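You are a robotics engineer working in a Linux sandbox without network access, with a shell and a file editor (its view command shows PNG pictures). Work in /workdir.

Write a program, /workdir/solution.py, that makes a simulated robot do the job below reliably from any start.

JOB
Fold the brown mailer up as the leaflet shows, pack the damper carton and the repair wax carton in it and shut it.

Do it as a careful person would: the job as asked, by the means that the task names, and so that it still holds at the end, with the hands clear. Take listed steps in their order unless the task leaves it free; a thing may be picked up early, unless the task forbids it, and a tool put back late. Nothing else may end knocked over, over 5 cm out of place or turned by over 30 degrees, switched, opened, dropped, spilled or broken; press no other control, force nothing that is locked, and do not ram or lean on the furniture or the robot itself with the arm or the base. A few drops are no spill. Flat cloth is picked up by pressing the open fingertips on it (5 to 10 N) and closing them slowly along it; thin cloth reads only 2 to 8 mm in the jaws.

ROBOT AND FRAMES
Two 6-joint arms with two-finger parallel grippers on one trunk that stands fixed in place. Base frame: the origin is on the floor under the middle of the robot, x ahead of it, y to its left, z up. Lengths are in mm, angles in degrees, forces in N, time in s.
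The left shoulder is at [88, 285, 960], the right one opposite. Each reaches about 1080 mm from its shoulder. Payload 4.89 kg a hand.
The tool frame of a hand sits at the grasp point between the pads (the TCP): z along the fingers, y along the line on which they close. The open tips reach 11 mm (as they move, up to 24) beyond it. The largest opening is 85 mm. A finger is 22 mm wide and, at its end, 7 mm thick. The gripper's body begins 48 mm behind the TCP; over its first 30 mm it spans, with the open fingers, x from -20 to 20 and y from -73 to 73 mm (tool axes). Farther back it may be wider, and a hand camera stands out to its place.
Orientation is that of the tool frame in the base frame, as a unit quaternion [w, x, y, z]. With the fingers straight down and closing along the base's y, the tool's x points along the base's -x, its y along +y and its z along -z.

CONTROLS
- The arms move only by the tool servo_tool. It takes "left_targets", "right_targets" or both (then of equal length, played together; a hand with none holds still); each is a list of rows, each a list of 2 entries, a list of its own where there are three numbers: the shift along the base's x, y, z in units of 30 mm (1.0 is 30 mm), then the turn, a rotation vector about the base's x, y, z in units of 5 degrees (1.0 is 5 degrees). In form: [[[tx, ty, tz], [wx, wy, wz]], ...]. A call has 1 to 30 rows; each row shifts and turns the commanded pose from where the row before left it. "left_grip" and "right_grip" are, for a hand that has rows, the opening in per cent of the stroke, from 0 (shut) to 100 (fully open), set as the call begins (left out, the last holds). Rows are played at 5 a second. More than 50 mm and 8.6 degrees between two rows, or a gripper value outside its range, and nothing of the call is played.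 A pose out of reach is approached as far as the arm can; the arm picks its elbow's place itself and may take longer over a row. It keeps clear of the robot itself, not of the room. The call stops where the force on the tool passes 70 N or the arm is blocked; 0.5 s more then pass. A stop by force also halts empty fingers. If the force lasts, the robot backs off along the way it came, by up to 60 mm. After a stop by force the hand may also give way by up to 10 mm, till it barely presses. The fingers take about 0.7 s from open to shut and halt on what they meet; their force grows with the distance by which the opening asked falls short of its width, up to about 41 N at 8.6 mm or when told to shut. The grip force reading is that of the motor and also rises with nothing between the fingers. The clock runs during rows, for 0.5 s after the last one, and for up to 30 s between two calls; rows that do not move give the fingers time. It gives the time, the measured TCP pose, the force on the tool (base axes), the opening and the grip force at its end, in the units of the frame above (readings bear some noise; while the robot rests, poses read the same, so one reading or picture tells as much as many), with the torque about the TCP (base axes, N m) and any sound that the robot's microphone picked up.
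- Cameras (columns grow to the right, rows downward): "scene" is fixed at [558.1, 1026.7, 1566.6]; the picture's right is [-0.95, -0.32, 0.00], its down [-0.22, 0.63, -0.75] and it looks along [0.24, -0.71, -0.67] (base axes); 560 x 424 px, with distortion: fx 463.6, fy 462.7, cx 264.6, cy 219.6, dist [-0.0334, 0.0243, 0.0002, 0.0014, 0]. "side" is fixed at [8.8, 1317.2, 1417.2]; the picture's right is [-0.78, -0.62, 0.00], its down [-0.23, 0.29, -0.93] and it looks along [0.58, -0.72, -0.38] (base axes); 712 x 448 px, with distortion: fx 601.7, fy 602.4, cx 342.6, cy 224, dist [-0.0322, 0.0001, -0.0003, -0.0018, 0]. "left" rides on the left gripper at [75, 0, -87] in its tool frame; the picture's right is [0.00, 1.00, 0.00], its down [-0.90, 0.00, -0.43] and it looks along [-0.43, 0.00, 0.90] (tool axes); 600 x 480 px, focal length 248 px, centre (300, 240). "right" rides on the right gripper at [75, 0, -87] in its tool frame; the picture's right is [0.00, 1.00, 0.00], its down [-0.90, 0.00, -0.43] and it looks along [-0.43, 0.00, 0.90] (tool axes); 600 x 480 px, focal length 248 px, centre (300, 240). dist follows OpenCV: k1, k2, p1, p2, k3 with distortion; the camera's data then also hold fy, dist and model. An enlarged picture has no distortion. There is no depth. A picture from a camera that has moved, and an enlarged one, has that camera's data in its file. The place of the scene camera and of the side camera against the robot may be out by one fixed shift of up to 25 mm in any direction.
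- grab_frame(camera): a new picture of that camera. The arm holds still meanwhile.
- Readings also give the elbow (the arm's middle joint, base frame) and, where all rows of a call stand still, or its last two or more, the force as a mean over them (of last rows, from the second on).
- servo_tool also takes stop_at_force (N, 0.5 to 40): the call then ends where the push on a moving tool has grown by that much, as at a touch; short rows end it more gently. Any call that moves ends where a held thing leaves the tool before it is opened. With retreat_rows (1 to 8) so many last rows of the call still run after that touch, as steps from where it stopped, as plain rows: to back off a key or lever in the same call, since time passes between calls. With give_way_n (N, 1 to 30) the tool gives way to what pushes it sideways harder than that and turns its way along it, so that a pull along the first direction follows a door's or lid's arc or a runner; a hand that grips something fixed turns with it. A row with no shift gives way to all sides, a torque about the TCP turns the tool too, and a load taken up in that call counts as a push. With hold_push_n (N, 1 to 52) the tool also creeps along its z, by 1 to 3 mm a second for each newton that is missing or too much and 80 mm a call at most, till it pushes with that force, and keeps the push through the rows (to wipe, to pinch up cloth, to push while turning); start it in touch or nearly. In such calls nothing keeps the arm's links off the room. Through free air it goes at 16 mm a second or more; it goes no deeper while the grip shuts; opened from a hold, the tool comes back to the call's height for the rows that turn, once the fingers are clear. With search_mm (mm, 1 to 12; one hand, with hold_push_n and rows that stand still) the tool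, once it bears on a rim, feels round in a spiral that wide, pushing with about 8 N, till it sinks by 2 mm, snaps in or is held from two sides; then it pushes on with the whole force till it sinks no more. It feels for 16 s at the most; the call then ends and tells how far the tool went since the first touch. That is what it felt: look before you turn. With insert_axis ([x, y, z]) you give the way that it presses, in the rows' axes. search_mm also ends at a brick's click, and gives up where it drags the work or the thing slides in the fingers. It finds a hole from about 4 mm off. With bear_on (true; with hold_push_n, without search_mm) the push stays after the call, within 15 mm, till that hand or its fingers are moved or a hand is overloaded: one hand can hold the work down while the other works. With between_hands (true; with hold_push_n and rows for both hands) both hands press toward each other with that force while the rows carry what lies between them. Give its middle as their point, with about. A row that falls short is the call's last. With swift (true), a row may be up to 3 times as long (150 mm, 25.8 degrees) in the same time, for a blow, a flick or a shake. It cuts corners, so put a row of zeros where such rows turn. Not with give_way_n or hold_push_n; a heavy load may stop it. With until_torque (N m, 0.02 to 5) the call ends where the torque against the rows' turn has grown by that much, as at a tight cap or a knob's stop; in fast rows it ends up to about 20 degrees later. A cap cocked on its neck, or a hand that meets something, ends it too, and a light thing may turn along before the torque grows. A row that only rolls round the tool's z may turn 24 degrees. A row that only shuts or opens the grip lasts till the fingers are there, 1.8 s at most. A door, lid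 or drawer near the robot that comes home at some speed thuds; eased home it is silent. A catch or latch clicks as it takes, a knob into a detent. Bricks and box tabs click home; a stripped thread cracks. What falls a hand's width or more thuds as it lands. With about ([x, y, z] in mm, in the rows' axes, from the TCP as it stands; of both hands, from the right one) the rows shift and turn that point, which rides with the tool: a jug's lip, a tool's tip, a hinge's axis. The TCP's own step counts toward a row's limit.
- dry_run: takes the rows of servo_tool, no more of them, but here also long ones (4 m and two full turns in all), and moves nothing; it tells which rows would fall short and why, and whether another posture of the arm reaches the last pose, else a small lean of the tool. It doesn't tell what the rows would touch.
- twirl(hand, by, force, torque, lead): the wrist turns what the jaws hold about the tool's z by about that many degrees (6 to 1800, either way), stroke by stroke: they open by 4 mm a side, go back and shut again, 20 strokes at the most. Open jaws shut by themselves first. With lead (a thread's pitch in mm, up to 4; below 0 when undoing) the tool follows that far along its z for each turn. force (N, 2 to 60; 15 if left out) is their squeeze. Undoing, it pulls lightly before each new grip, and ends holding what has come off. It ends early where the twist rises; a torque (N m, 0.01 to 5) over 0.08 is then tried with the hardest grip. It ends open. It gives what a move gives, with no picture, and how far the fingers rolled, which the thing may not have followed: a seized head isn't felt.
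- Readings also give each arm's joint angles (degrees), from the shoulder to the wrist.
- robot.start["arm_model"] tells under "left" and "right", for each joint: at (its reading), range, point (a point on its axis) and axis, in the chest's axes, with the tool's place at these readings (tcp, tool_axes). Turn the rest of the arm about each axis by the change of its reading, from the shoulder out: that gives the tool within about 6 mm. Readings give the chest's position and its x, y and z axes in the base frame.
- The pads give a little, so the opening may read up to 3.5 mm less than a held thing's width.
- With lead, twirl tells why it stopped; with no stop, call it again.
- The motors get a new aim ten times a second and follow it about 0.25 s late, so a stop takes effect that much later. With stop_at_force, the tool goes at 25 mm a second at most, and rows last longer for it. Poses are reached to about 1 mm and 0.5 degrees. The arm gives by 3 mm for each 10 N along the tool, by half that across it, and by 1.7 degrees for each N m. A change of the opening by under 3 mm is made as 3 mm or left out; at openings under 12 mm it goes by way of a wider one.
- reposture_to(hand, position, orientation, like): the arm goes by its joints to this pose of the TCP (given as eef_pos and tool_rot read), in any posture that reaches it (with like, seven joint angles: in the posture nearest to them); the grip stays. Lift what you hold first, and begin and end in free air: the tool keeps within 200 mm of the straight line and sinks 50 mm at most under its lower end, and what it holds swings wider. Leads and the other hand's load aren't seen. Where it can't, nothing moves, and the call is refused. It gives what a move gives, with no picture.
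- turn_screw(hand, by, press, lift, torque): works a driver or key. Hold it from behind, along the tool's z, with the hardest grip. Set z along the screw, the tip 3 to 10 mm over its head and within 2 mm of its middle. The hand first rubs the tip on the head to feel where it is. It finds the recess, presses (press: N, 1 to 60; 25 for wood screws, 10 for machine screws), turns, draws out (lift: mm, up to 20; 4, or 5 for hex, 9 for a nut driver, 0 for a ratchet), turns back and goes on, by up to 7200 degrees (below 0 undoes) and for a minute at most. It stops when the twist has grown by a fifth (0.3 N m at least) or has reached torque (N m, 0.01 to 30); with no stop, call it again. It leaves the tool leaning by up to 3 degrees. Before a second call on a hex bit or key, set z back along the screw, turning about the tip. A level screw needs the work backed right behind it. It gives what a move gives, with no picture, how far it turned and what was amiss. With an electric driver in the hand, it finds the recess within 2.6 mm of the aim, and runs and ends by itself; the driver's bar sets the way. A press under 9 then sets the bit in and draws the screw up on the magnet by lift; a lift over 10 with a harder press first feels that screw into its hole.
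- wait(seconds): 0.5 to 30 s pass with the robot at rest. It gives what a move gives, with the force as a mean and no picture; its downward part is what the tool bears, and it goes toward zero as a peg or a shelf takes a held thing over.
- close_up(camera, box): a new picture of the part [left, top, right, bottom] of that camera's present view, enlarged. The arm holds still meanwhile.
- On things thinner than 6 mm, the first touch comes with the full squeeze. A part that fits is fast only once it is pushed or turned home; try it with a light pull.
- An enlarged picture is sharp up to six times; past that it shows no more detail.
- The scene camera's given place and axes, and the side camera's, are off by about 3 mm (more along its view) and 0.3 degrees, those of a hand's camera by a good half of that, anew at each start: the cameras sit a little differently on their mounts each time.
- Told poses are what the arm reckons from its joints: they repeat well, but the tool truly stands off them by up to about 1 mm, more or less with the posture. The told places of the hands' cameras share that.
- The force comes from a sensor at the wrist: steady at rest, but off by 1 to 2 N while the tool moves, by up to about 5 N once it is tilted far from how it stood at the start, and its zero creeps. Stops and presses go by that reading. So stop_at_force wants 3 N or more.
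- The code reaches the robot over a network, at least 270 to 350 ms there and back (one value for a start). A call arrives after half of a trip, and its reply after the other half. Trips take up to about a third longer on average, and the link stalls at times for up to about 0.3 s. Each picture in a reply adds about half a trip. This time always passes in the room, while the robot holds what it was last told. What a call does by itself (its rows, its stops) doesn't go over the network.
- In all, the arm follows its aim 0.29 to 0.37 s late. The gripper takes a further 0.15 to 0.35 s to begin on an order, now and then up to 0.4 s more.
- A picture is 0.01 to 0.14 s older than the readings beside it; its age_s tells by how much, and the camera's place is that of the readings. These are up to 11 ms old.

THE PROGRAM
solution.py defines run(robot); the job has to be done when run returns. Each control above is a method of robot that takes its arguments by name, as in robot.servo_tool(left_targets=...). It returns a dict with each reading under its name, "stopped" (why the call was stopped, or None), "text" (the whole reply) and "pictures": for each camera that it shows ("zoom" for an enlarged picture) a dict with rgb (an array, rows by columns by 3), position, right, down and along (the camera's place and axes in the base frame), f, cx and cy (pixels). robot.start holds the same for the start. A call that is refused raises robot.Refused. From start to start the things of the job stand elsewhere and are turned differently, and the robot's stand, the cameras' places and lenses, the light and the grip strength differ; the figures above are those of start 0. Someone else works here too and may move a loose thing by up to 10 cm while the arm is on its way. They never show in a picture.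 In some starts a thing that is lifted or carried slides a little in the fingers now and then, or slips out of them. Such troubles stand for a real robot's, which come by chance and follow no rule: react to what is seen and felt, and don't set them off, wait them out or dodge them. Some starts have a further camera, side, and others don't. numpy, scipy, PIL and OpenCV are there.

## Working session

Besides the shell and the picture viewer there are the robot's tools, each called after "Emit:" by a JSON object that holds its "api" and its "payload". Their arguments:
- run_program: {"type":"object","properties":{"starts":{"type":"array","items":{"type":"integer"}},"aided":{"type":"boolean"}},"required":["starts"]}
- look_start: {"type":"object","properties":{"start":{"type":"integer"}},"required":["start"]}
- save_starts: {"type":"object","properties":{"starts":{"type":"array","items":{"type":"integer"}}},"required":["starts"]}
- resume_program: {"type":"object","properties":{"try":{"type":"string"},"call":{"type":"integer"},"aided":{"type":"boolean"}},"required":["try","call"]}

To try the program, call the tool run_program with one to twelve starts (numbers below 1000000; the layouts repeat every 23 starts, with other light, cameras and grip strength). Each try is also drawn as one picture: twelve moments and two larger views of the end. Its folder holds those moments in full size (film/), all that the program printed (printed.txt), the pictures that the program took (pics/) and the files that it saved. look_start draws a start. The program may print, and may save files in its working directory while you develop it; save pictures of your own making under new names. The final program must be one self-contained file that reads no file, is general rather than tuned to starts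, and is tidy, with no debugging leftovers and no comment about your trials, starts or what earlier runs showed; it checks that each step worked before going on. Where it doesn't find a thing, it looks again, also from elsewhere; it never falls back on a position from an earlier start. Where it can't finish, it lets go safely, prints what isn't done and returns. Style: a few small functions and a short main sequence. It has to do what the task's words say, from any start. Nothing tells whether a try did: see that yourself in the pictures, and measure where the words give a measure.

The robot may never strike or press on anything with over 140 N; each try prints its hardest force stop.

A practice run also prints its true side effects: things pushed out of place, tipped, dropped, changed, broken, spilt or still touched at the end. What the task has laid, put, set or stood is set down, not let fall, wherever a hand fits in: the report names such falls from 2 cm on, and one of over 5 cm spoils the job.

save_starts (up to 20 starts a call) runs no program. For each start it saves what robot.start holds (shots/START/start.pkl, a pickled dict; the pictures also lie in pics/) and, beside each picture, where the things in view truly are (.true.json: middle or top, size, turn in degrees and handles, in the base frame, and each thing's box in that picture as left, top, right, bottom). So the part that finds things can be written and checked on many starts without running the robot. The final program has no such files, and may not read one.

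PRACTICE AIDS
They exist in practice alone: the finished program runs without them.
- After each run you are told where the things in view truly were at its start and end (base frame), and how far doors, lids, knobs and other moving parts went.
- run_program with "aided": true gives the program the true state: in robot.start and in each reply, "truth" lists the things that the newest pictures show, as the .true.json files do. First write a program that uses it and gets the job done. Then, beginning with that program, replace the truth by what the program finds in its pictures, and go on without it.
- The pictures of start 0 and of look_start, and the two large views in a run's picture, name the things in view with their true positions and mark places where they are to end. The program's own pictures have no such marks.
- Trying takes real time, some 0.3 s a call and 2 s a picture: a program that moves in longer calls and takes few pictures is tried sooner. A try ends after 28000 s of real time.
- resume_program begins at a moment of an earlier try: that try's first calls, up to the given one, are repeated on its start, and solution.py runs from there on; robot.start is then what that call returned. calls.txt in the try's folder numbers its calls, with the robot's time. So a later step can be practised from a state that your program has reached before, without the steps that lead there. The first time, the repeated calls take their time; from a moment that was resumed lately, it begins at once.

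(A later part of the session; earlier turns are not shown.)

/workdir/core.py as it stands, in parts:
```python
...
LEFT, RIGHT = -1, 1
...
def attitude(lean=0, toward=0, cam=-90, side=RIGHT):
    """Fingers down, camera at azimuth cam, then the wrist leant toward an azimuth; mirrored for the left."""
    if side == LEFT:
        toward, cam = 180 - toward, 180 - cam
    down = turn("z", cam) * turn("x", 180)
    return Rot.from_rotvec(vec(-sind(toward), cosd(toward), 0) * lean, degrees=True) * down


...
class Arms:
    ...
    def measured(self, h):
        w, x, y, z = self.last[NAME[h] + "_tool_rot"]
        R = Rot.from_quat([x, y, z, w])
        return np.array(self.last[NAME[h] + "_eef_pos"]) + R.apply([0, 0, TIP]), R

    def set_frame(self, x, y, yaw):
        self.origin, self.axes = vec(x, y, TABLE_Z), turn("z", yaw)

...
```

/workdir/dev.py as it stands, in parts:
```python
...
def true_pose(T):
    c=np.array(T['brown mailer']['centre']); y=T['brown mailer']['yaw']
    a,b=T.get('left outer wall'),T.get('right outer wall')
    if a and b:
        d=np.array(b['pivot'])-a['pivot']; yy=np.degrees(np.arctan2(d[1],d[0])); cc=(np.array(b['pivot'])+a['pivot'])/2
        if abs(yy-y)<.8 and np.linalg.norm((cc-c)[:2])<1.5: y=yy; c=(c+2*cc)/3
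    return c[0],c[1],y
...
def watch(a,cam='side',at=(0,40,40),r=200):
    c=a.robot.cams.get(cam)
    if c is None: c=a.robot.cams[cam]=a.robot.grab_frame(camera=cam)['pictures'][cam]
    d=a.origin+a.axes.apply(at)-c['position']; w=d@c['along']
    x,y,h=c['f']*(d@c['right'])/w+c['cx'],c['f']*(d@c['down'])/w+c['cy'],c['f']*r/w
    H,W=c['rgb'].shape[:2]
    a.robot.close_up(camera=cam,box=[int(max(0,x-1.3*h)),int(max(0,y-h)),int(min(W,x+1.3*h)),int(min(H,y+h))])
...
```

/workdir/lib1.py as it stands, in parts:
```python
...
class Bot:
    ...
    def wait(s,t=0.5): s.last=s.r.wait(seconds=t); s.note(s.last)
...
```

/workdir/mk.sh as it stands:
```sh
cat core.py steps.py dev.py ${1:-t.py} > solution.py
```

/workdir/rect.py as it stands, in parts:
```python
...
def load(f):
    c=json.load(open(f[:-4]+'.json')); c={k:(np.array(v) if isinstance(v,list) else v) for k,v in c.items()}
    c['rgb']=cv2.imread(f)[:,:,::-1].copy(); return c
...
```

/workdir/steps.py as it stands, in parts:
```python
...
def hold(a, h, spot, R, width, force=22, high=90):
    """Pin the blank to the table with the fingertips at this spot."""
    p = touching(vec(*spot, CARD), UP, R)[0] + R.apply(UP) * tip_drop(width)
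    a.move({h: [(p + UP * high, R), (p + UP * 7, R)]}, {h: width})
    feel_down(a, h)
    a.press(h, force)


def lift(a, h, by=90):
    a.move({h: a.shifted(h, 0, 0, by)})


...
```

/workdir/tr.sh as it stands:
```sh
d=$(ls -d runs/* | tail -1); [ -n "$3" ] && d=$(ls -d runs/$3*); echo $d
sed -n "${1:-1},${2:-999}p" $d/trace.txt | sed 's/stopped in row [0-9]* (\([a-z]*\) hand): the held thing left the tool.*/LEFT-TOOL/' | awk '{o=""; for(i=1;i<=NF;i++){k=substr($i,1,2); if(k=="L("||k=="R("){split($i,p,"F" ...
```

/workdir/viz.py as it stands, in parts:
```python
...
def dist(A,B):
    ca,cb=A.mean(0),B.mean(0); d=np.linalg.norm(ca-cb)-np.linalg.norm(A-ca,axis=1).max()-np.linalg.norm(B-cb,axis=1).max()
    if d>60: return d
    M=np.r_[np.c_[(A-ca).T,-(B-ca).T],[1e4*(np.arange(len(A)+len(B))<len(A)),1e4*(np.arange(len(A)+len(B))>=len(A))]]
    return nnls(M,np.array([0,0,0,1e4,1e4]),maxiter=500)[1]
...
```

Emit:
{"api": "resume_program", "payload": {"try": "runs/028_start9", "call": 44, "aided": true}}

```text
start 9: the program ran to its end; ended at 138 s after 16 calls; force stops 1, the hardest at 189 N; side effects: sm mailer right back ear is still touched; sm mailer left inner is still touched; picture: runs/030_start9/film.png
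truly, at the start (base frame, mm): brown mailer middle [709.0, 235.0, 741.0], turned -90.0 degrees; damper carton middle [816.0, -109.0, 761.0], turned 84.0 degrees; brown mailer inside top [713.0, 235.0, 743.0], turned -90.0 degrees; repair wax carton middle [737.0, -101.0, 760.0], turned 84.0 degrees; brown mailer left front ear middle [622.0, 350.0, 741.0], turned to -0.0 degrees (shut 90.0, open 0.0); brown mailer front wall middle [621.0, 235.0, 741.0], turned to 0.0 degrees (shut 90.0, open 0.0); brown mailer left outer wall middle [708.0, 360.0, 741.0], turned to -0.0 degrees (shut 90.0, open 0.0); brown mailer left wall top middle [708.0, 395.0, 741.0], turned to 0.0 degrees (shut 90.0, open 0.0); brown mailer left inner wall middle [708.0, 429.0, 741.0], turned to 0.0 degrees (shut 90.0, open 0.0); brown mailer right front ear middle [622.0, 120.0, 741.0], turned to -0.0 degrees (shut 90.0, open 0.0); brown mailer left back ear middle [795.0, 350.0, 741.0], turned to 0.0 degrees (shut 90.0, open 0.0); brown mailer back wall middle [797.0, 235.0, 741.0], turned to -0.0 degrees (shut 90.0, open 0.0); brown mailer right outer wall middle [709.0, 110.0, 741.0], turned to -0.0 degrees (shut 90.0, open 0.0); brown mailer right wall top middle [709.0, 75.0, 741.0], turned to 0.0 degrees (shut 90.0, open 0.0); brown mailer right back ear middle [796.0, 120.0, 741.0], turned to 0.0 degrees (shut 90.0, open 0.0); brown mailer right inner wall middle [709.0, 41.0, 741.0], turned to 0.0 degrees (shut 90.0, open 0.0)
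truly, at the end (base frame, mm): brown mailer middle [633.0, 238.0, 742.0], turned -86.0 degrees; damper carton middle [816.0, -109.0, 761.0], turned 84.0 degrees; brown mailer inside top [637.0, 238.0, 743.0], turned -86.0 degrees; repair wax carton middle [737.0, -101.0, 760.0], turned 84.0 degrees; brown mailer left wall top middle [623.0, 397.0, 742.0], turned to -0.8 degrees (shut 90.0, open 0.0); brown mailer left inner wall middle [620.0, 431.0, 741.0], turned to 0.8 degrees (shut 90.0, open 0.0); brown mailer left outer wall middle [625.0, 362.0, 742.0], turned to 0.1 degrees (shut 90.0, open 0.0); brown mailer right outer wall middle [641.0, 113.0, 742.0], turned to 0.0 degrees (shut 90.0, open 0.0); brown mailer right back ear middle [690.0, 151.0, 780.0], turned to 89.9 degrees (shut 90.0, open 0.0); brown mailer right front ear middle [574.0, 119.0, 770.0], turned to -9.7 degrees (shut 90.0, open 0.0); brown mailer right wall top middle [643.0, 78.0, 742.0], turned to -0.2 degrees (shut 90.0, open 0.0); brown mailer left front ear middle [559.0, 348.0, 770.0], turned to -9.9 degrees (shut 90.0, open 0.0); brown mailer left back ear middle [699.0, 357.0, 766.0], turned to -2.9 degrees (shut 90.0, open 0.0); brown mailer right inner wall middle [645.0, 44.0, 742.0], turned to 0.5 degrees (shut 90.0, open 0.0); brown mailer front wall middle [570.0, 234.0, 772.0], turned to 78.7 degrees (shut 90.0, open 0.0); brown mailer back wall middle [706.0, 242.0, 768.0], turned to 57.8 degrees (shut 90.0, open 0.0)
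truly, parts that move: brown mailer left front ear turns from 90 (shut) to 0 (open) degrees: -0 at the start, -9.9 to -0 on the way, -9.9 at the end; brown mailer front wall turns from 90 (shut) to 0 (open) degrees: 0 at the start, 0 to 79.4 on the way, 78.7 at the end; brown mailer left outer wall turns from 90 (shut) to 0 (open) degrees: -0 at the start, -0 to 0.1 on the way, 0.1 at the end; brown mailer left wall top turns from 90 (shut) to 0 (open) degrees: 0 at the start, -0.9 to 0 on the way, -0.8 at the end; brown mailer left inner wall turns from 90 (shut) to 0 (open) degrees: 0 at the start, 0 to 0.8 on the way, 0.8 at the end; brown mailer right front ear turns from 90 (shut) to 0 (open) degrees: -0 at the start, -9.7 to -0 on the way, -9.7 at the end; brown mailer left back ear turns from 90 (shut) to 0 (open) degrees: 0 at the start, -3 to 0 on the way, -2.9 at the end; brown mailer back wall turns from 90 (shut) to 0 (open) degrees: -0 at the start, -0 to 64.7 on the way, 57.8 at the end
165 123.2 [623.3, 412.6, 756.1] [-1.4, 0.5, 7.6] [-0.6, -0.2, 0.3] None [632.0, 238.0, 742.0]
160 125.3 [623.3, 412.6, 756.1] [-1.6, 0.7, 7.5] [-1.2, -0.3, -0.2] None [632.0, 238.0, 742.0]
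155 126.5 [623.3, 412.6, 756.1] [-1.3, 0.6, 7.4] [-0.6, -0.5, 0.0] None [632.0, 238.0, 742.0]
150 127.7 [623.3, 412.6, 756.1] [-1.3, 0.4, 7.6] [-0.9, -0.1, 0.5] None [633.0, 238.0, 742.0]
145 128.8 [623.3, 412.6, 756.1] [-1.3, 0.8, 7.4] [-1.1, -0.1, -0.1] None [633.0, 238.0, 742.0]
140 130.0 [623.3, 412.6, 756.1] [-1.2, 0.8, 7.4] [-0.5, -0.1, 0.0] None [633.0, 238.0, 742.0]
135 131.2 [623.3, 412.6, 756.1] [-1.3, 0.8, 7.7] [-0.5, -0.2, -0.1] None [633.0, 238.0, 742.0]
130 132.5 [623.3, 412.6, 756.1] [-1.1, 0.4, 7.5] [-0.7, -0.4, 0.4] None [633.0, 238.0, 742.0]
125 133.7 [623.3, 412.6, 756.1] [-1.7, 1.3, 7.4] [-1.0, -0.1, 0.3] None [633.0, 238.0, 742.0]
120 134.8 [623.3, 412.6, 756.1] [-1.5, 0.9, 7.6] [-1.0, -0.4, 0.5] None [633.0, 238.0, 742.0]
115 136.1 [623.3, 412.6, 756.1] [-1.1, 1.4, 7.6] [-1.2, -0.3, 0.5] None [633.0, 238.0, 742.0]
110 137.3 [623.4, 412.7, 756.1] [-1.1, 1.0, 7.5] [-1.8, -0.5, 1.0] None [633.0, 238.0, 742.0]
```

```bash
cd /workdir && ./tr.sh; cat runs/030*/printed.txt | cut -c1-200
```

```text
runs/030_start9
1 main L(-169,3,-7)w86F-1,-1,9 dam:346,190,21 y173 t0 rep:337,111,20 y173 t0 lwt=-1 liw=1 rbe=143 bw=53 lbe=-3 lfe=-10 l=1 fw=79 rfe=-10 M=-3,10,2y3t0
2 main L(-169,3,-6)w86F-1,-1,8 rbe=142
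3 main L(-169,3,-6)w86F-1,-1,8
4 main L(-169,3,-6)w86F-1,-1,8
5 main L(-169,3,-6)w86F-1,-1,8 R(58,42,26) rbe=136 bw=55
6 main L(-169,3,-6)w86F-1,-2,8 R(60,39,28) rbe=132 bw=56
7 main L(-169,3,-6)w86F-1,-1,7 R(63,37,29) rbe=128
8 main L(-169,3,-6)w86F0,-1,8 R(65,33,30) rbe=123 bw=57 M=-3,11,2y3t0
9 main L(-169,3,-6)w86F-1,-1,7 R(68,31,30) rbe=120 bw=58
10 main L(-169,3,-6)w86F-1,-1,7 R(71,29,30) rbe=116
11 main L(-169,3,-6)w86F-1,-1,8 R(74,27,30) rbe=112
12 main L(-169,3,-6)w86F0,-1,8 R(77,26,31) rbe=108
13 main L(-169,3,-6)w86F-1,-2,7 R(80,25,30) rbe=105
14 main L(-169,3,-6)w86F-1,-1,8 R(83,24,30) rbe=101
15 main L(-169,3,-6)w86F-1,-1,8 R(86,23,30) rbe=96
16 main L(-169,3,-6)w86F-1,-1,8 R(89,23,30)F0,-2,1 rbe=90
165 123.2 [623.3, 412.6, 756.1] [-1.4, 0.5, 7.6] [-0.6, -0.2, 0.3] None [632.0, 238.0, 742.0]
160 125.3 [623.3, 412.6, 756.1] [-1.6, 0.7, 7.5] [-1.2, -0.3, -0.2] None [632.0, 238.0, 742.0]
155 126.5 [623.3, 412.6, 756.1] [-1.3, 0.6, 7.4] [-0.6, -0.5, 0.0] None [632.0, 238.0, 742.0]
150 127.7 [623.3, 412.6, 756.1] [-1.3, 0.4, 7.6] [-0.9, -0.1, 0.5] None [633.0, 238.0, 742.0]
145 128.8 [623.3, 412.6, 756.1] [-1.3, 0.8, 7.4] [-1.1, -0.1, -0.1] None [633.0, 238.0, 742.0]
140 130.0 [623.3, 412.6, 756.1] [-1.2, 0.8, 7.4] [-0.5, -0.1, 0.0] None [633.0, 238.0, 742.0]
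135 131.2 [623.3, 412.6, 756.1] [-1.3, 0.8, 7.7] [-0.5, -0.2, -0.1] None [633.0, 238.0, 742.0]
130 132.5 [623.3, 412.6, 756.1] [-1.1, 0.4, 7.5] [-0.7, -0.4, 0.4] None [633.0, 238.0, 742.0]
125 133.7 [623.3, 412.6, 756.1] [-1.7, 1.3, 7.4] [-1.0, -0.1, 0.3] None [633.0, 238.0, 742.0]
120 134.8 [623.3, 412.6, 756.1] [-1.5, 0.9, 7.6] [-1.0, -0.4, 0.5] None [633.0, 238.0, 742.0]
115 136.1 [623.3, 412.6, 756.1] [-1.1, 1.4, 7.6] [-1.2, -0.3, 0.5] None [633.0, 238.0, 742.0]
110 137.3 [623.4, 412.7, 756.1] [-1.1, 1.0, 7.5] [-1.8, -0.5, 1.0] None [633.0, 238.0, 742.0]
```

```bash
cd /workdir && cat > t.py <<'E'
def main(a,r):
    a.set_frame(*true_pose(r.T))
    for k in range(16):
        q=r.wait(seconds=3)
        print(k,q['time'],q['left_eef_pos'],q['left_force'],q['left_moment'],q['left_width'],q['left_grasp_force'],r.T['brown mailer']['centre'],r.T['left inner wall']['now'],r.T['left wall top']['now'])
E
./mk.sh
```

```text
(no output)
```

Emit:
{"api": "resume_program", "payload": {"try": "runs/028_start9", "call": 42, "aided": true}}

```text
start 9: the program ran to its end; ended at 164 s after 16 calls; force stops 1, the hardest at 140 N; side effects: sm mailer left inner is still touched; picture: runs/031_start9/film.png
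truly, at the start (base frame, mm): brown mailer middle [709.0, 235.0, 741.0], turned -90.0 degrees; damper carton middle [816.0, -109.0, 761.0], turned 84.0 degrees; brown mailer inside top [713.0, 235.0, 743.0], turned -90.0 degrees; repair wax carton middle [737.0, -101.0, 760.0], turned 84.0 degrees; brown mailer left front ear middle [622.0, 350.0, 741.0], turned to -0.0 degrees (shut 90.0, open 0.0); brown mailer front wall middle [621.0, 235.0, 741.0], turned to 0.0 degrees (shut 90.0, open 0.0); brown mailer left outer wall middle [708.0, 360.0, 741.0], turned to -0.0 degrees (shut 90.0, open 0.0); brown mailer left wall top middle [708.0, 395.0, 741.0], turned to 0.0 degrees (shut 90.0, open 0.0); brown mailer left inner wall middle [708.0, 429.0, 741.0], turned to 0.0 degrees (shut 90.0, open 0.0); brown mailer right front ear middle [622.0, 120.0, 741.0], turned to -0.0 degrees (shut 90.0, open 0.0); brown mailer left back ear middle [795.0, 350.0, 741.0], turned to 0.0 degrees (shut 90.0, open 0.0); brown mailer back wall middle [797.0, 235.0, 741.0], turned to -0.0 degrees (shut 90.0, open 0.0); brown mailer right outer wall middle [709.0, 110.0, 741.0], turned to -0.0 degrees (shut 90.0, open 0.0); brown mailer right wall top middle [709.0, 75.0, 741.0], turned to 0.0 degrees (shut 90.0, open 0.0); brown mailer right back ear middle [796.0, 120.0, 741.0], turned to 0.0 degrees (shut 90.0, open 0.0); brown mailer right inner wall middle [709.0, 41.0, 741.0], turned to 0.0 degrees (shut 90.0, open 0.0)
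truly, at the end (base frame, mm): brown mailer middle [558.0, 232.0, 742.0], turned -111.0 degrees; damper carton middle [816.0, -109.0, 761.0], turned 84.0 degrees; brown mailer inside top [562.0, 231.0, 743.0], turned -111.0 degrees; repair wax carton middle [737.0, -101.0, 760.0], turned 84.0 degrees; brown mailer left inner wall middle [628.0, 413.0, 741.0], turned to 0.2 degrees (shut 90.0, open 0.0); brown mailer left wall top middle [615.0, 381.0, 741.0], turned to -0.2 degrees (shut 90.0, open 0.0); brown mailer left outer wall middle [603.0, 349.0, 742.0], turned to 0.0 degrees (shut 90.0, open 0.0); brown mailer right front ear middle [455.0, 149.0, 771.0], turned to -9.3 degrees (shut 90.0, open 0.0); brown mailer left front ear middle [537.0, 363.0, 770.0], turned to -9.9 degrees (shut 90.0, open 0.0); brown mailer front wall middle [500.0, 254.0, 772.0], turned to 79.4 degrees (shut 90.0, open 0.0); brown mailer left back ear middle [663.0, 315.0, 769.0], turned to -3.0 degrees (shut 90.0, open 0.0); brown mailer right outer wall middle [513.0, 115.0, 741.0], turned to -0.7 degrees (shut 90.0, open 0.0); brown mailer left lid wing middle [686.0, 296.0, 853.0], turned to 0.0 degrees (shut 90.0, open 0.0); brown mailer right wall top middle [501.0, 83.0, 741.0], turned to -0.6 degrees (shut 90.0, open 0.0); brown mailer right back ear middle [580.0, 100.0, 770.0], turned to -2.7 degrees (shut 90.0, open 0.0); brown mailer right lid wing middle [610.0, 99.0, 853.0], turned to -0.2 degrees (shut 90.0, open 0.0)
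truly, parts that move: brown mailer left front ear turns from 90 (shut) to 0 (open) degrees: -0 at the start, -24 to -0 on the way, -9.9 at the end; brown mailer front wall turns from 90 (shut) to 0 (open) degrees: 0 at the start, -3 to 146.1 on the way, 79.4 at the end; brown mailer left outer wall turns from 90 (shut) to 0 (open) degrees: -0 at the start, -0 to -0 on the way, 0 at the end; brown mailer left wall top turns from 90 (shut) to 0 (open) degrees: 0 at the start, -0.3 to 0 on the way, -0.2 at the end; brown mailer left inner wall turns from 90 (shut) to 0 (open) degrees: 0 at the start, 0 to 0.3 on the way, 0.2 at the end; brown mailer right front ear turns from 90 (shut) to 0 (open) degrees: -0 at the start, -24 to 0.4 on the way, -9.3 at the end; brown mailer left back ear turns from 90 (shut) to 0 (open) degrees: 0 at the start, -9 to 0 on the way, -3 at the end; brown mailer back wall turns from 90 (shut) to 0 (open) degrees: -0 at the start, -0.6 to 142.6 on the way, 76.1 at the end
0 107.1 [624.4, 410.4, 756.1] [-6.6, -2.9, 31.2] [0.03, 0.31, -0.01] 85.7 1.5 [622.0, 235.0, 742.0] 0.3 -0.3
1 111.0 [624.5, 410.4, 756.1] [-6.2, -3.0, 31.0] [0.02, 0.33, -0.04] 85.7 1.5 [622.0, 235.0, 742.0] 0.3 -0.3
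2 114.9 [624.5, 410.5, 756.1] [-6.1, -2.8, 31.1] [0.02, 0.34, -0.04] 85.7 1.7 [622.0, 235.0, 742.0] 0.3 -0.3
3 118.8 [624.5, 410.5, 756.1] [-6.2, -2.9, 31.1] [0.01, 0.32, -0.02] 85.7 0.7 [622.0, 235.0, 742.0] 0.3 -0.3
4 122.6 [624.6, 410.5, 756.1] [-6.2, -2.7, 31.0] [0.01, 0.32, -0.02] 85.7 1.3 [622.0, 235.0, 742.0] 0.3 -0.3
5 126.5 [624.6, 410.5, 756.1] [-6.0, -3.1, 31.0] [0.05, 0.34, 0.0] 85.7 1.4 [622.0, 235.0, 742.0] 0.3 -0.3
6 130.4 [624.6, 410.5, 756.1] [-5.8, -2.8, 30.9] [0.03, 0.35, -0.03] 85.7 1.2 [622.0, 235.0, 742.0] 0.3 -0.3
7 134.2 [624.7, 410.5, 756.1] [-5.7, -2.9, 30.9] [0.04, 0.36, -0.01] 85.7 1.1 [622.0, 235.0, 742.0] 0.3 -0.3
8 138.1 [624.7, 410.5, 756.0] [-5.5, -2.9, 30.7] [0.04, 0.38, -0.02] 85.7 1.8 [622.0, 235.0, 742.0] 0.3 -0.3
9 142.0 [624.7, 410.5, 756.0] [-5.3, -2.8, 30.7] [0.03, 0.4, -0.01] 85.7 1.7 [622.0, 235.0, 742.0] 0.3 -0.3
10 145.8 [624.8, 410.5, 756.0] [-5.1, -2.4, 30.5] [-0.02, 0.4, -0.03] 85.7 1.4 [622.0, 235.0, 742.0] 0.3 -0.3
11 149.8 [624.8, 410.5, 756.0] [-5.3, -2.7, 31.0] [0.03, 0.37, 0.0] 85.7 1.9 [622.0, 235.0, 742.0] 0.3 -0.3
12 153.7 [624.8, 410.6, 756.0] [-5.1, -2.8, 30.7] [0.04, 0.39, 0.01] 85.7 1.6 [622.0, 235.0, 742.0] 0.3 -0.3
13 157.7 [624.8, 410.6, 755.8] [-4.8, -2.7, 30.6] [0.02, 0.42, 0.0] 85.7 2.2 [622.0, 235.0, 742.0] 0.3 -0.3
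14 161.6 [624.8, 410.6, 755.8] [-4.9, -2.9, 30.7] [0.06, 0.4, -0.01] 85.7 1.7 [622.0, 235.0, 742.0] 0.3 -0.3
15 164.1 [625.5, 411.2, 756.2] [-0.3, -2.1, 9.6] [-0.1, 0.2, 0.18] 86.0 2.1 [558.0, 232.0, 742.0] 0.2 -0.2
```

```bash
cd /workdir && cat runs/031*/printed.txt | cut -c1-200
```

```text
0 107.1 [624.4, 410.4, 756.1] [-6.6, -2.9, 31.2] [0.03, 0.31, -0.01] 85.7 1.5 [622.0, 235.0, 742.0] 0.3 -0.3
1 111.0 [624.5, 410.4, 756.1] [-6.2, -3.0, 31.0] [0.02, 0.33, -0.04] 85.7 1.5 [622.0, 235.0, 742.0] 0.3 -0.3
2 114.9 [624.5, 410.5, 756.1] [-6.1, -2.8, 31.1] [0.02, 0.34, -0.04] 85.7 1.7 [622.0, 235.0, 742.0] 0.3 -0.3
3 118.8 [624.5, 410.5, 756.1] [-6.2, -2.9, 31.1] [0.01, 0.32, -0.02] 85.7 0.7 [622.0, 235.0, 742.0] 0.3 -0.3
4 122.6 [624.6, 410.5, 756.1] [-6.2, -2.7, 31.0] [0.01, 0.32, -0.02] 85.7 1.3 [622.0, 235.0, 742.0] 0.3 -0.3
5 126.5 [624.6, 410.5, 756.1] [-6.0, -3.1, 31.0] [0.05, 0.34, 0.0] 85.7 1.4 [622.0, 235.0, 742.0] 0.3 -0.3
6 130.4 [624.6, 410.5, 756.1] [-5.8, -2.8, 30.9] [0.03, 0.35, -0.03] 85.7 1.2 [622.0, 235.0, 742.0] 0.3 -0.3
7 134.2 [624.7, 410.5, 756.1] [-5.7, -2.9, 30.9] [0.04, 0.36, -0.01] 85.7 1.1 [622.0, 235.0, 742.0] 0.3 -0.3
8 138.1 [624.7, 410.5, 756.0] [-5.5, -2.9, 30.7] [0.04, 0.38, -0.02] 85.7 1.8 [622.0, 235.0, 742.0] 0.3 -0.3
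9 142.0 [624.7, 410.5, 756.0] [-5.3, -2.8, 30.7] [0.03, 0.4, -0.01] 85.7 1.7 [622.0, 235.0, 742.0] 0.3 -0.3
10 145.8 [624.8, 410.5, 756.0] [-5.1, -2.4, 30.5] [-0.02, 0.4, -0.03] 85.7 1.4 [622.0, 235.0, 742.0] 0.3 -0.3
11 149.8 [624.8, 410.5, 756.0] [-5.3, -2.7, 31.0] [0.03, 0.37, 0.0] 85.7 1.9 [622.0, 235.0, 742.0] 0.3 -0.3
12 153.7 [624.8, 410.6, 756.0] [-5.1, -2.8, 30.7] [0.04, 0.39, 0.01] 85.7 1.6 [622.0, 235.0, 742.0] 0.3 -0.3
13 157.7 [624.8, 410.6, 755.8] [-4.8, -2.7, 30.6] [0.02, 0.42, 0.0] 85.7 2.2 [622.0, 235.0, 742.0] 0.3 -0.3
14 161.6 [624.8, 410.6, 755.8] [-4.9, -2.9, 30.7] [0.06, 0.4, -0.01] 85.7 1.7 [622.0, 235.0, 742.0] 0.3 -0.3
15 164.1 [625.5, 411.2, 756.2] [-0.3, -2.1, 9.6] [-0.1, 0.2, 0.18] 86.0 2.1 [558.0, 232.0, 742.0] 0.2 -0.2
```

```bash
cd /workdir && cat > t.py <<'E'
def main(a,r):
    a.set_frame(*true_pose(r.T))
    for spot,R,w,f in (((-172,5),attitude(20,0,0,LEFT),55,32),((-172,-2),attitude(20,0,0,LEFT),55,32),((-50,0),attitude(20,0,0,LEFT),0,32),((-172,-3),attitude(20,0,0,LEFT),85,32),((-172,5),attitude(20,0,0,LEFT),85,32)):
        hold(a,LEFT,spot,R,w,force=f); c0=r.T['brown mailer']['centre']; t0=a.last['time']
        for k in range(8):
            q=a.last=r.wait(seconds=30)
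            if q['stopped'] or np.linalg.norm(np.subtract(r.T['brown mailer']['centre'],c0))>3: break
        print(spot,w,f,'lasted',round(q['time']-t0),q['stopped'],q['left_force'],c0,r.T['brown mailer']['centre'],r.T['brown mailer']['yaw'])
        a.aim[LEFT]=a.measured(LEFT); lift(a,LEFT); watch(a,'scene',(0,0,30),170); a.set_frame(*true_pose(r.T))
E
./mk.sh
```

```text
(no output)
```

Emit:
{"api": "resume_program", "payload": {"try": "runs/028_start9", "call": 39, "aided": true}}

```text
start 9: the program ran to its end; ended at 1376 s after 68 calls; force stops 0; side effects: none; picture: runs/032_start9/film.png
truly, at the start (base frame, mm): brown mailer middle [709.0, 235.0, 741.0], turned -90.0 degrees; damper carton middle [816.0, -109.0, 761.0], turned 84.0 degrees; brown mailer inside top [713.0, 235.0, 743.0], turned -90.0 degrees; repair wax carton middle [737.0, -101.0, 760.0], turned 84.0 degrees; brown mailer left front ear middle [622.0, 350.0, 741.0], turned to -0.0 degrees (shut 90.0, open 0.0); brown mailer front wall middle [621.0, 235.0, 741.0], turned to 0.0 degrees (shut 90.0, open 0.0); brown mailer left outer wall middle [708.0, 360.0, 741.0], turned to -0.0 degrees (shut 90.0, open 0.0); brown mailer left wall top middle [708.0, 395.0, 741.0], turned to 0.0 degrees (shut 90.0, open 0.0); brown mailer left inner wall middle [708.0, 429.0, 741.0], turned to 0.0 degrees (shut 90.0, open 0.0); brown mailer right front ear middle [622.0, 120.0, 741.0], turned to -0.0 degrees (shut 90.0, open 0.0); brown mailer left back ear middle [795.0, 350.0, 741.0], turned to 0.0 degrees (shut 90.0, open 0.0); brown mailer back wall middle [797.0, 235.0, 741.0], turned to -0.0 degrees (shut 90.0, open 0.0); brown mailer right outer wall middle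 [709.0, 110.0, 741.0], turned to -0.0 degrees (shut 90.0, open 0.0); brown mailer right wall top middle [709.0, 75.0, 741.0], turned to 0.0 degrees (shut 90.0, open 0.0); brown mailer right back ear middle [796.0, 120.0, 741.0], turned to 0.0 degrees (shut 90.0, open 0.0); brown mailer right inner wall middle [709.0, 41.0, 741.0], turned to 0.0 degrees (shut 90.0, open 0.0)
truly, at the end (base frame, mm): brown mailer middle [626.0, 237.0, 742.0], turned -89.0 degrees; damper carton middle [816.0, -109.0, 761.0], turned 84.0 degrees; brown mailer inside top [630.0, 237.0, 743.0], turned -89.0 degrees; repair wax carton middle [737.0, -101.0, 760.0], turned 84.0 degrees; brown mailer left wall top middle [624.0, 397.0, 742.0], turned to -0.3 degrees (shut 90.0, open 0.0); brown mailer left inner wall middle [624.0, 431.0, 742.0], turned to 0.3 degrees (shut 90.0, open 0.0); brown mailer left outer wall middle [625.0, 362.0, 742.0], turned to 0.0 degrees (shut 90.0, open 0.0); brown mailer left back ear middle [690.0, 353.0, 770.0], turned to -2.7 degrees (shut 90.0, open 0.0); brown mailer left lid wing middle [710.0, 343.0, 856.0], turned to 0.0 degrees (shut 90.0, open 0.0); brown mailer left front ear middle [558.0, 351.0, 770.0], turned to -9.7 degrees (shut 90.0, open 0.0); brown mailer front wall middle [563.0, 237.0, 772.0], turned to 79.1 degrees (shut 90.0, open 0.0); brown mailer right front ear middle [560.0, 122.0, 770.0], turned to -9.7 degrees (shut 90.0, open 0.0); brown mailer lid middle [711.0, 238.0, 856.0], turned to 0.6 degrees (shut 90.0, open 0.0); brown mailer back wall middle [690.0, 238.0, 772.0], turned to 75.8 degrees (shut 90.0, open 0.0); brown mailer right outer wall middle [627.0, 112.0, 742.0], turned to 0.0 degrees (shut 90.0, open 0.0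); brown mailer right wall top middle [627.0, 77.0, 742.0], turned to -0.4 degrees (shut 90.0, open 0.0)
truly, parts that move: brown mailer left front ear turns from 90 (shut) to 0 (open) degrees: -0 at the start, -24 to -0 on the way, -9.7 at the end; brown mailer front wall turns from 90 (shut) to 0 (open) degrees: 0 at the start, -3 to 146.1 on the way, 79.1 at the end; brown mailer left outer wall turns from 90 (shut) to 0 (open) degrees: -0 at the start, -0 to -0 on the way, 0 at the end; brown mailer left wall top turns from 90 (shut) to 0 (open) degrees: 0 at the start, -0.3 to 0 on the way, -0.3 at the end; brown mailer left inner wall turns from 90 (shut) to 0 (open) degrees: 0 at the start, 0 to 0.4 on the way, 0.3 at the end; brown mailer right front ear turns from 90 (shut) to 0 (open) degrees: -0 at the start, -24 to 0.4 on the way, -9.7 at the end; brown mailer left back ear turns from 90 (shut) to 0 (open) degrees: 0 at the start, -9 to 0 on the way, -2.7 at the end; brown mailer back wall turns from 90 (shut) to 0 (open) degrees: -0 at the start, -0.6 to 142.6 on the way, 75.8 at the end
(-172, 5) 55 32 lasted 247 None [-3.4, -3.0, 32.2] [622.0, 235.0, 742.0] [622.0, 235.0, 742.0] -89.0
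(-172, -2) 55 32 lasted 247 None [-2.4, -1.8, 30.6] [623.0, 236.0, 742.0] [623.0, 236.0, 742.0] -89.0
(-50, 0) 0 32 lasted 247 None [-1.7, -0.6, 31.6] [623.0, 236.0, 741.0] [624.0, 236.0, 741.0] -90.0
(-172, -3) 85 32 lasted 247 None [-2.9, -3.7, 30.1] [624.0, 237.0, 742.0] [625.0, 237.0, 742.0] -90.0
(-172, 5) 85 32 lasted 247 None [-3.2, -2.4, 29.9] [625.0, 237.0, 742.0] [626.0, 237.0, 742.0] -89.0
```

```bash
cd /workdir && cat > e3.py <<'E'
import mujoco, numpy as np
from scipy.spatial.transform import Rotation as Rot
rng=np.random.default_rng(0)
def model(s1,s2):
    return mujoco.MjModel.from_xml_string(f'<mujoco><worldbody><body><freejoint/><geom type="box" size="{s1}"/></body><body><freejoint/><geom type="box" size="{s2}"/></body></worldbody></mujoco>')
def test(name,m,gen,n=200000):
    d=mujoco.MjData(m); bad=[]; 
    for i in range(n):
        q,info=gen(); d.qpos[:]=q; mujoco.mj_kinematics(m,d); mujoco.mj_collision(m,d)
        if d.ncon and d.contact.dist.min()<-0.002: bad.append((info,round(d.contact.dist.min()*1e3,1),d.contact.frame[d.contact.dist.argmin(),:3].round(2)))
    print(name,len(bad),'of',n,bad[:3])
def quat(rv):
    rv=np.radians(rv); a=np.linalg.norm(rv)+1e-12; return np.r_[np.cos(a/2),np.sin(a/2)*rv/a]
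for over,yaw in((-.02,2),(.006,2),(.006,10),(.025,2)):
    def gen():
        r=[rng.normal()*.1,rng.normal()*.3,rng.uniform(-yaw,yaw)]
        return np.r_[0,.4,-.015,1,0,0,0, .1,.053-over+rng.uniform(-.003,.003),.0015-rng.uniform(0,.0004),quat(np.array(r))],np.round(r,2)
    test(f'plate/table over {over} yaw {yaw}',model('.7 .4 .015','.03 .053 .0015'),gen,60000)
for v,lean in((.03,20),(.052,20),(.049,20),(.052,0),(.03,0)):
    def gen():
        r=np.array([rng.normal()*.5,lean+rng.normal()*.5,rng.normal()*.5]); R=Rot.from_rotvec(r,degrees=True).as_matrix()
        low=np.abs(R[2])@[.011,.00365,.009]
        return np.r_[0,0,-.0015,1,0,0,0, 0,v+rng.uniform(-.002,.002),low-rng.uniform(0,.0005),quat(r)],np.round(r,2)
    test(f'pad/plate v {v} lean {lean}',model('.03 .053 .0015','.011 .00365 .009'),gen,40000)
E
python e3.py
```

```text
plate/table over -0.02 yaw 2 0 of 60000 []
plate/table over 0.006 yaw 2 0 of 60000 []
plate/table over 0.006 yaw 10 0 of 60000 []
plate/table over 0.025 yaw 2 0 of 60000 []
pad/plate v 0.03 lean 20 0 of 40000 []
pad/plate v 0.052 lean 20 0 of 40000 []
pad/plate v 0.049 lean 20 0 of 40000 []
pad/plate v 0.052 lean 0 0 of 40000 []
pad/plate v 0.03 lean 0 0 of 40000 []
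```

```bash
cd /workdir && cat > e3.py <<'E'
import mujoco, numpy as np, sys
from scipy.spatial.transform import Rotation as Rot
from multiprocessing import Pool
def model(g1,g2):
    def g(s,mesh,n):
        if not mesh: return '',f'<geom type="box" size="{s[0]} {s[1]} {s[2]}"/>'
        v=' '.join(f'{a*s[0]} {b*(s[1]-.00125*(a+1))} {c*s[2]}' for a in(-1,1) for b in(-1,1) for c in(-1,1))
        return f'<mesh name="{n}" vertex="{v}"/>',f'<geom type="mesh" mesh="{n}"/>'
    (a1,b1),(a2,b2)=g(*g1,'a'),g(*g2,'b')
    return mujoco.MjModel.from_xml_string(f'<mujoco><asset>{a1}{a2}</asset><worldbody><body><freejoint/>{b1}</body><body><freejoint/>{b2}</body></worldbody></mujoco>')
def job(J):
    rng=np.random.default_rng(1); n=600000; kind,p1,p2=J
    if kind=='t':
        m=model(((.7,.4,.015),0),((.03,.053,.0015),1)); r=np.c_[rng.normal(size=n)*.1,rng.normal(size=n)*.3,rng.uniform(-p2,p2,n)]; q=Rot.from_rotvec(r,degrees=True).as_quat()[:,[3,0,1,2]]
        Q=np.c_[np.tile([0,.4,-.015,1,0,0,0,.1],(n,1)),.053-p1+rng.uniform(-.003,.003,n),.0015-rng.uniform(0,.0004,n),q]
    else:
        m=model(((.03,.053,.0015),1),((.011,.00365,.009),0)); r=rng.normal(size=(n,3))*.5+[0,p2,0]; R=Rot.from_rotvec(r,degrees=True); low=np.abs(R.as_matrix()[:,2])@[.011,.00365,.009]
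        Q=np.c_[np.tile([0,0,-.0015,1,0,0,0,0],(n,1)),p1+rng.uniform(-.002,.002,n),low-rng.uniform(0,.0005,n),R.as_quat()[:,[3,0,1,2]]]
    d=mujoco.MjData(m); bad=[]
    for i in range(n):
        d.qpos[:]=Q[i]; mujoco.mj_kinematics(m,d); mujoco.mj_collision(m,d)
        if d.ncon and d.contact.dist.min()<-0.002: bad.append((r[i].round(2),round(d.contact.dist.min()*1e3,1),d.contact.frame[d.contact.dist.argmin(),:3].round(2)))
    return J,len(bad),bad[:2]
with Pool(4) as P:
    for x in P.map(job,[('t',-.02,2),('t',.006,2),('t',.006,10),('t',.025,2),('p',.03,20),('p',.051,20),('p',.048,20),('p',.03,0)]): print(x)
E
nproc; time python e3.py
```

```text
2
(('t', -0.02, 2), 0, [])
(('t', 0.006, 2), 0, [])
(('t', 0.006, 10), 0, [])
(('t', 0.025, 2), 0, [])
(('p', 0.03, 20), 0, [])
(('p', 0.051, 20), 0, [])
(('p', 0.048, 20), 0, [])
(('p', 0.03, 0), 0, [])
real	0m16.166s
user	0m27.428s
sys	0m1.065s
```

```bash
cd /workdir && grep -c . runs/032_start9/trace.txt; grep -E "lift|!" runs/032_start9/trace.txt | cut -c1-170; grep -lE "passed its limit" runs/*/trace.txt; grep -E "^(2[4-6]|51) " runs/028_start9/trace.txt | cut -c1-200;  python - <<'E'
import pickle,numpy as np
for run,ns in (('028_start9',(18,19,40,41,42)),('032_start9',(55,56,57,58,59)),('028_start5',(42,)),('028_start19',(42,))):
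  L=pickle.load(open(f'runs/{run}/log.pkl','rb'))
  for l in L:
    if l[0] in ns and l[1] in('hold',): print(run,l[0],l[2]['left_eef_pos'],l[2]['left_tool_rot'],l[2]['left_moment'],l[3]['left inner wall']['centre'],l[3]['left inner wall']['axis'])
E
```

```text
68
12 lift L(-171,5,58)w55 M=-1,1,1y0t0 !stopped in row 3 (left hand): the held thing left the tool; the commanded pose is now the measured one
13 lift L(-171,6,91)w55 
27 lift L(-170,-2,58)w55  !stopped in row 3 (left hand): the held thing left the tool; the commanded pose is now the measured one
28 lift L(-172,-1,92)w55 
41 lift L(-50,0,83) 
54 lift L(-167,-3,72)w85 
67 lift L(-168,5,70)w85 
runs/028_start9/trace.txt
24 fold_back_wa L(-58,103,56) R(166,4,-8)w86F1,-8,32 bw=76 l=1 M=1,-7,2y-0t0
25 fold_back_wa L(-199,132,106) R(166,4,-8)w86F2,-9,32 
26 lift R(168,5,68)w85 
51 lift L(-170,5,82)w85  !stops so far: 1, the hardest at 134 N
028_start9 19 [833.0, 316.0, 869.6] [0.019, -0.032, 0.905, -0.424] [-0.08, -0.03, 0.03] [624.0, 429.0, 742.0] [1.0, 0.02, 0.0]
028_start9 40 [623.9, 410.3, 762.8] [0.124, 0.69, 0.702, -0.122] [-0.1, 0.02, 0.01] [619.0, 429.0, 742.0] [1.0, 0.01, 0.0]
028_start9 42 [624.4, 410.3, 755.8] [0.123, 0.69, 0.703, -0.12] [0.01, 0.29, -0.03] [619.0, 429.0, 741.0] [1.0, 0.01, 0.0]
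032_start9 56 [628.0, 413.0, 762.4] [0.126, 0.693, 0.699, -0.123] [-0.02, -0.01, 0.02] [624.0, 431.0, 742.0] [1.0, 0.01, 0.0]
032_start9 58 [628.9, 412.8, 756.0] [0.123, 0.693, 0.699, -0.122] [0.16, 0.29, 0.02] [624.0, 431.0, 741.0] [1.0, 0.01, 0.0]
028_start5 42 [632.3, 324.1, 755.8] [0.121, 0.697, 0.696, -0.122] [0.14, 0.18, 0.03] [626.0, 342.0, 741.0] [1.0, 0.0, 0.0]
028_start19 42 [656.1, 324.3, 756.5] [0.125, 0.678, 0.715, -0.118] [0.1, 0.25, -0.04] [651.0, 343.0, 741.0] [1.0, 0.05, 0.0]
```

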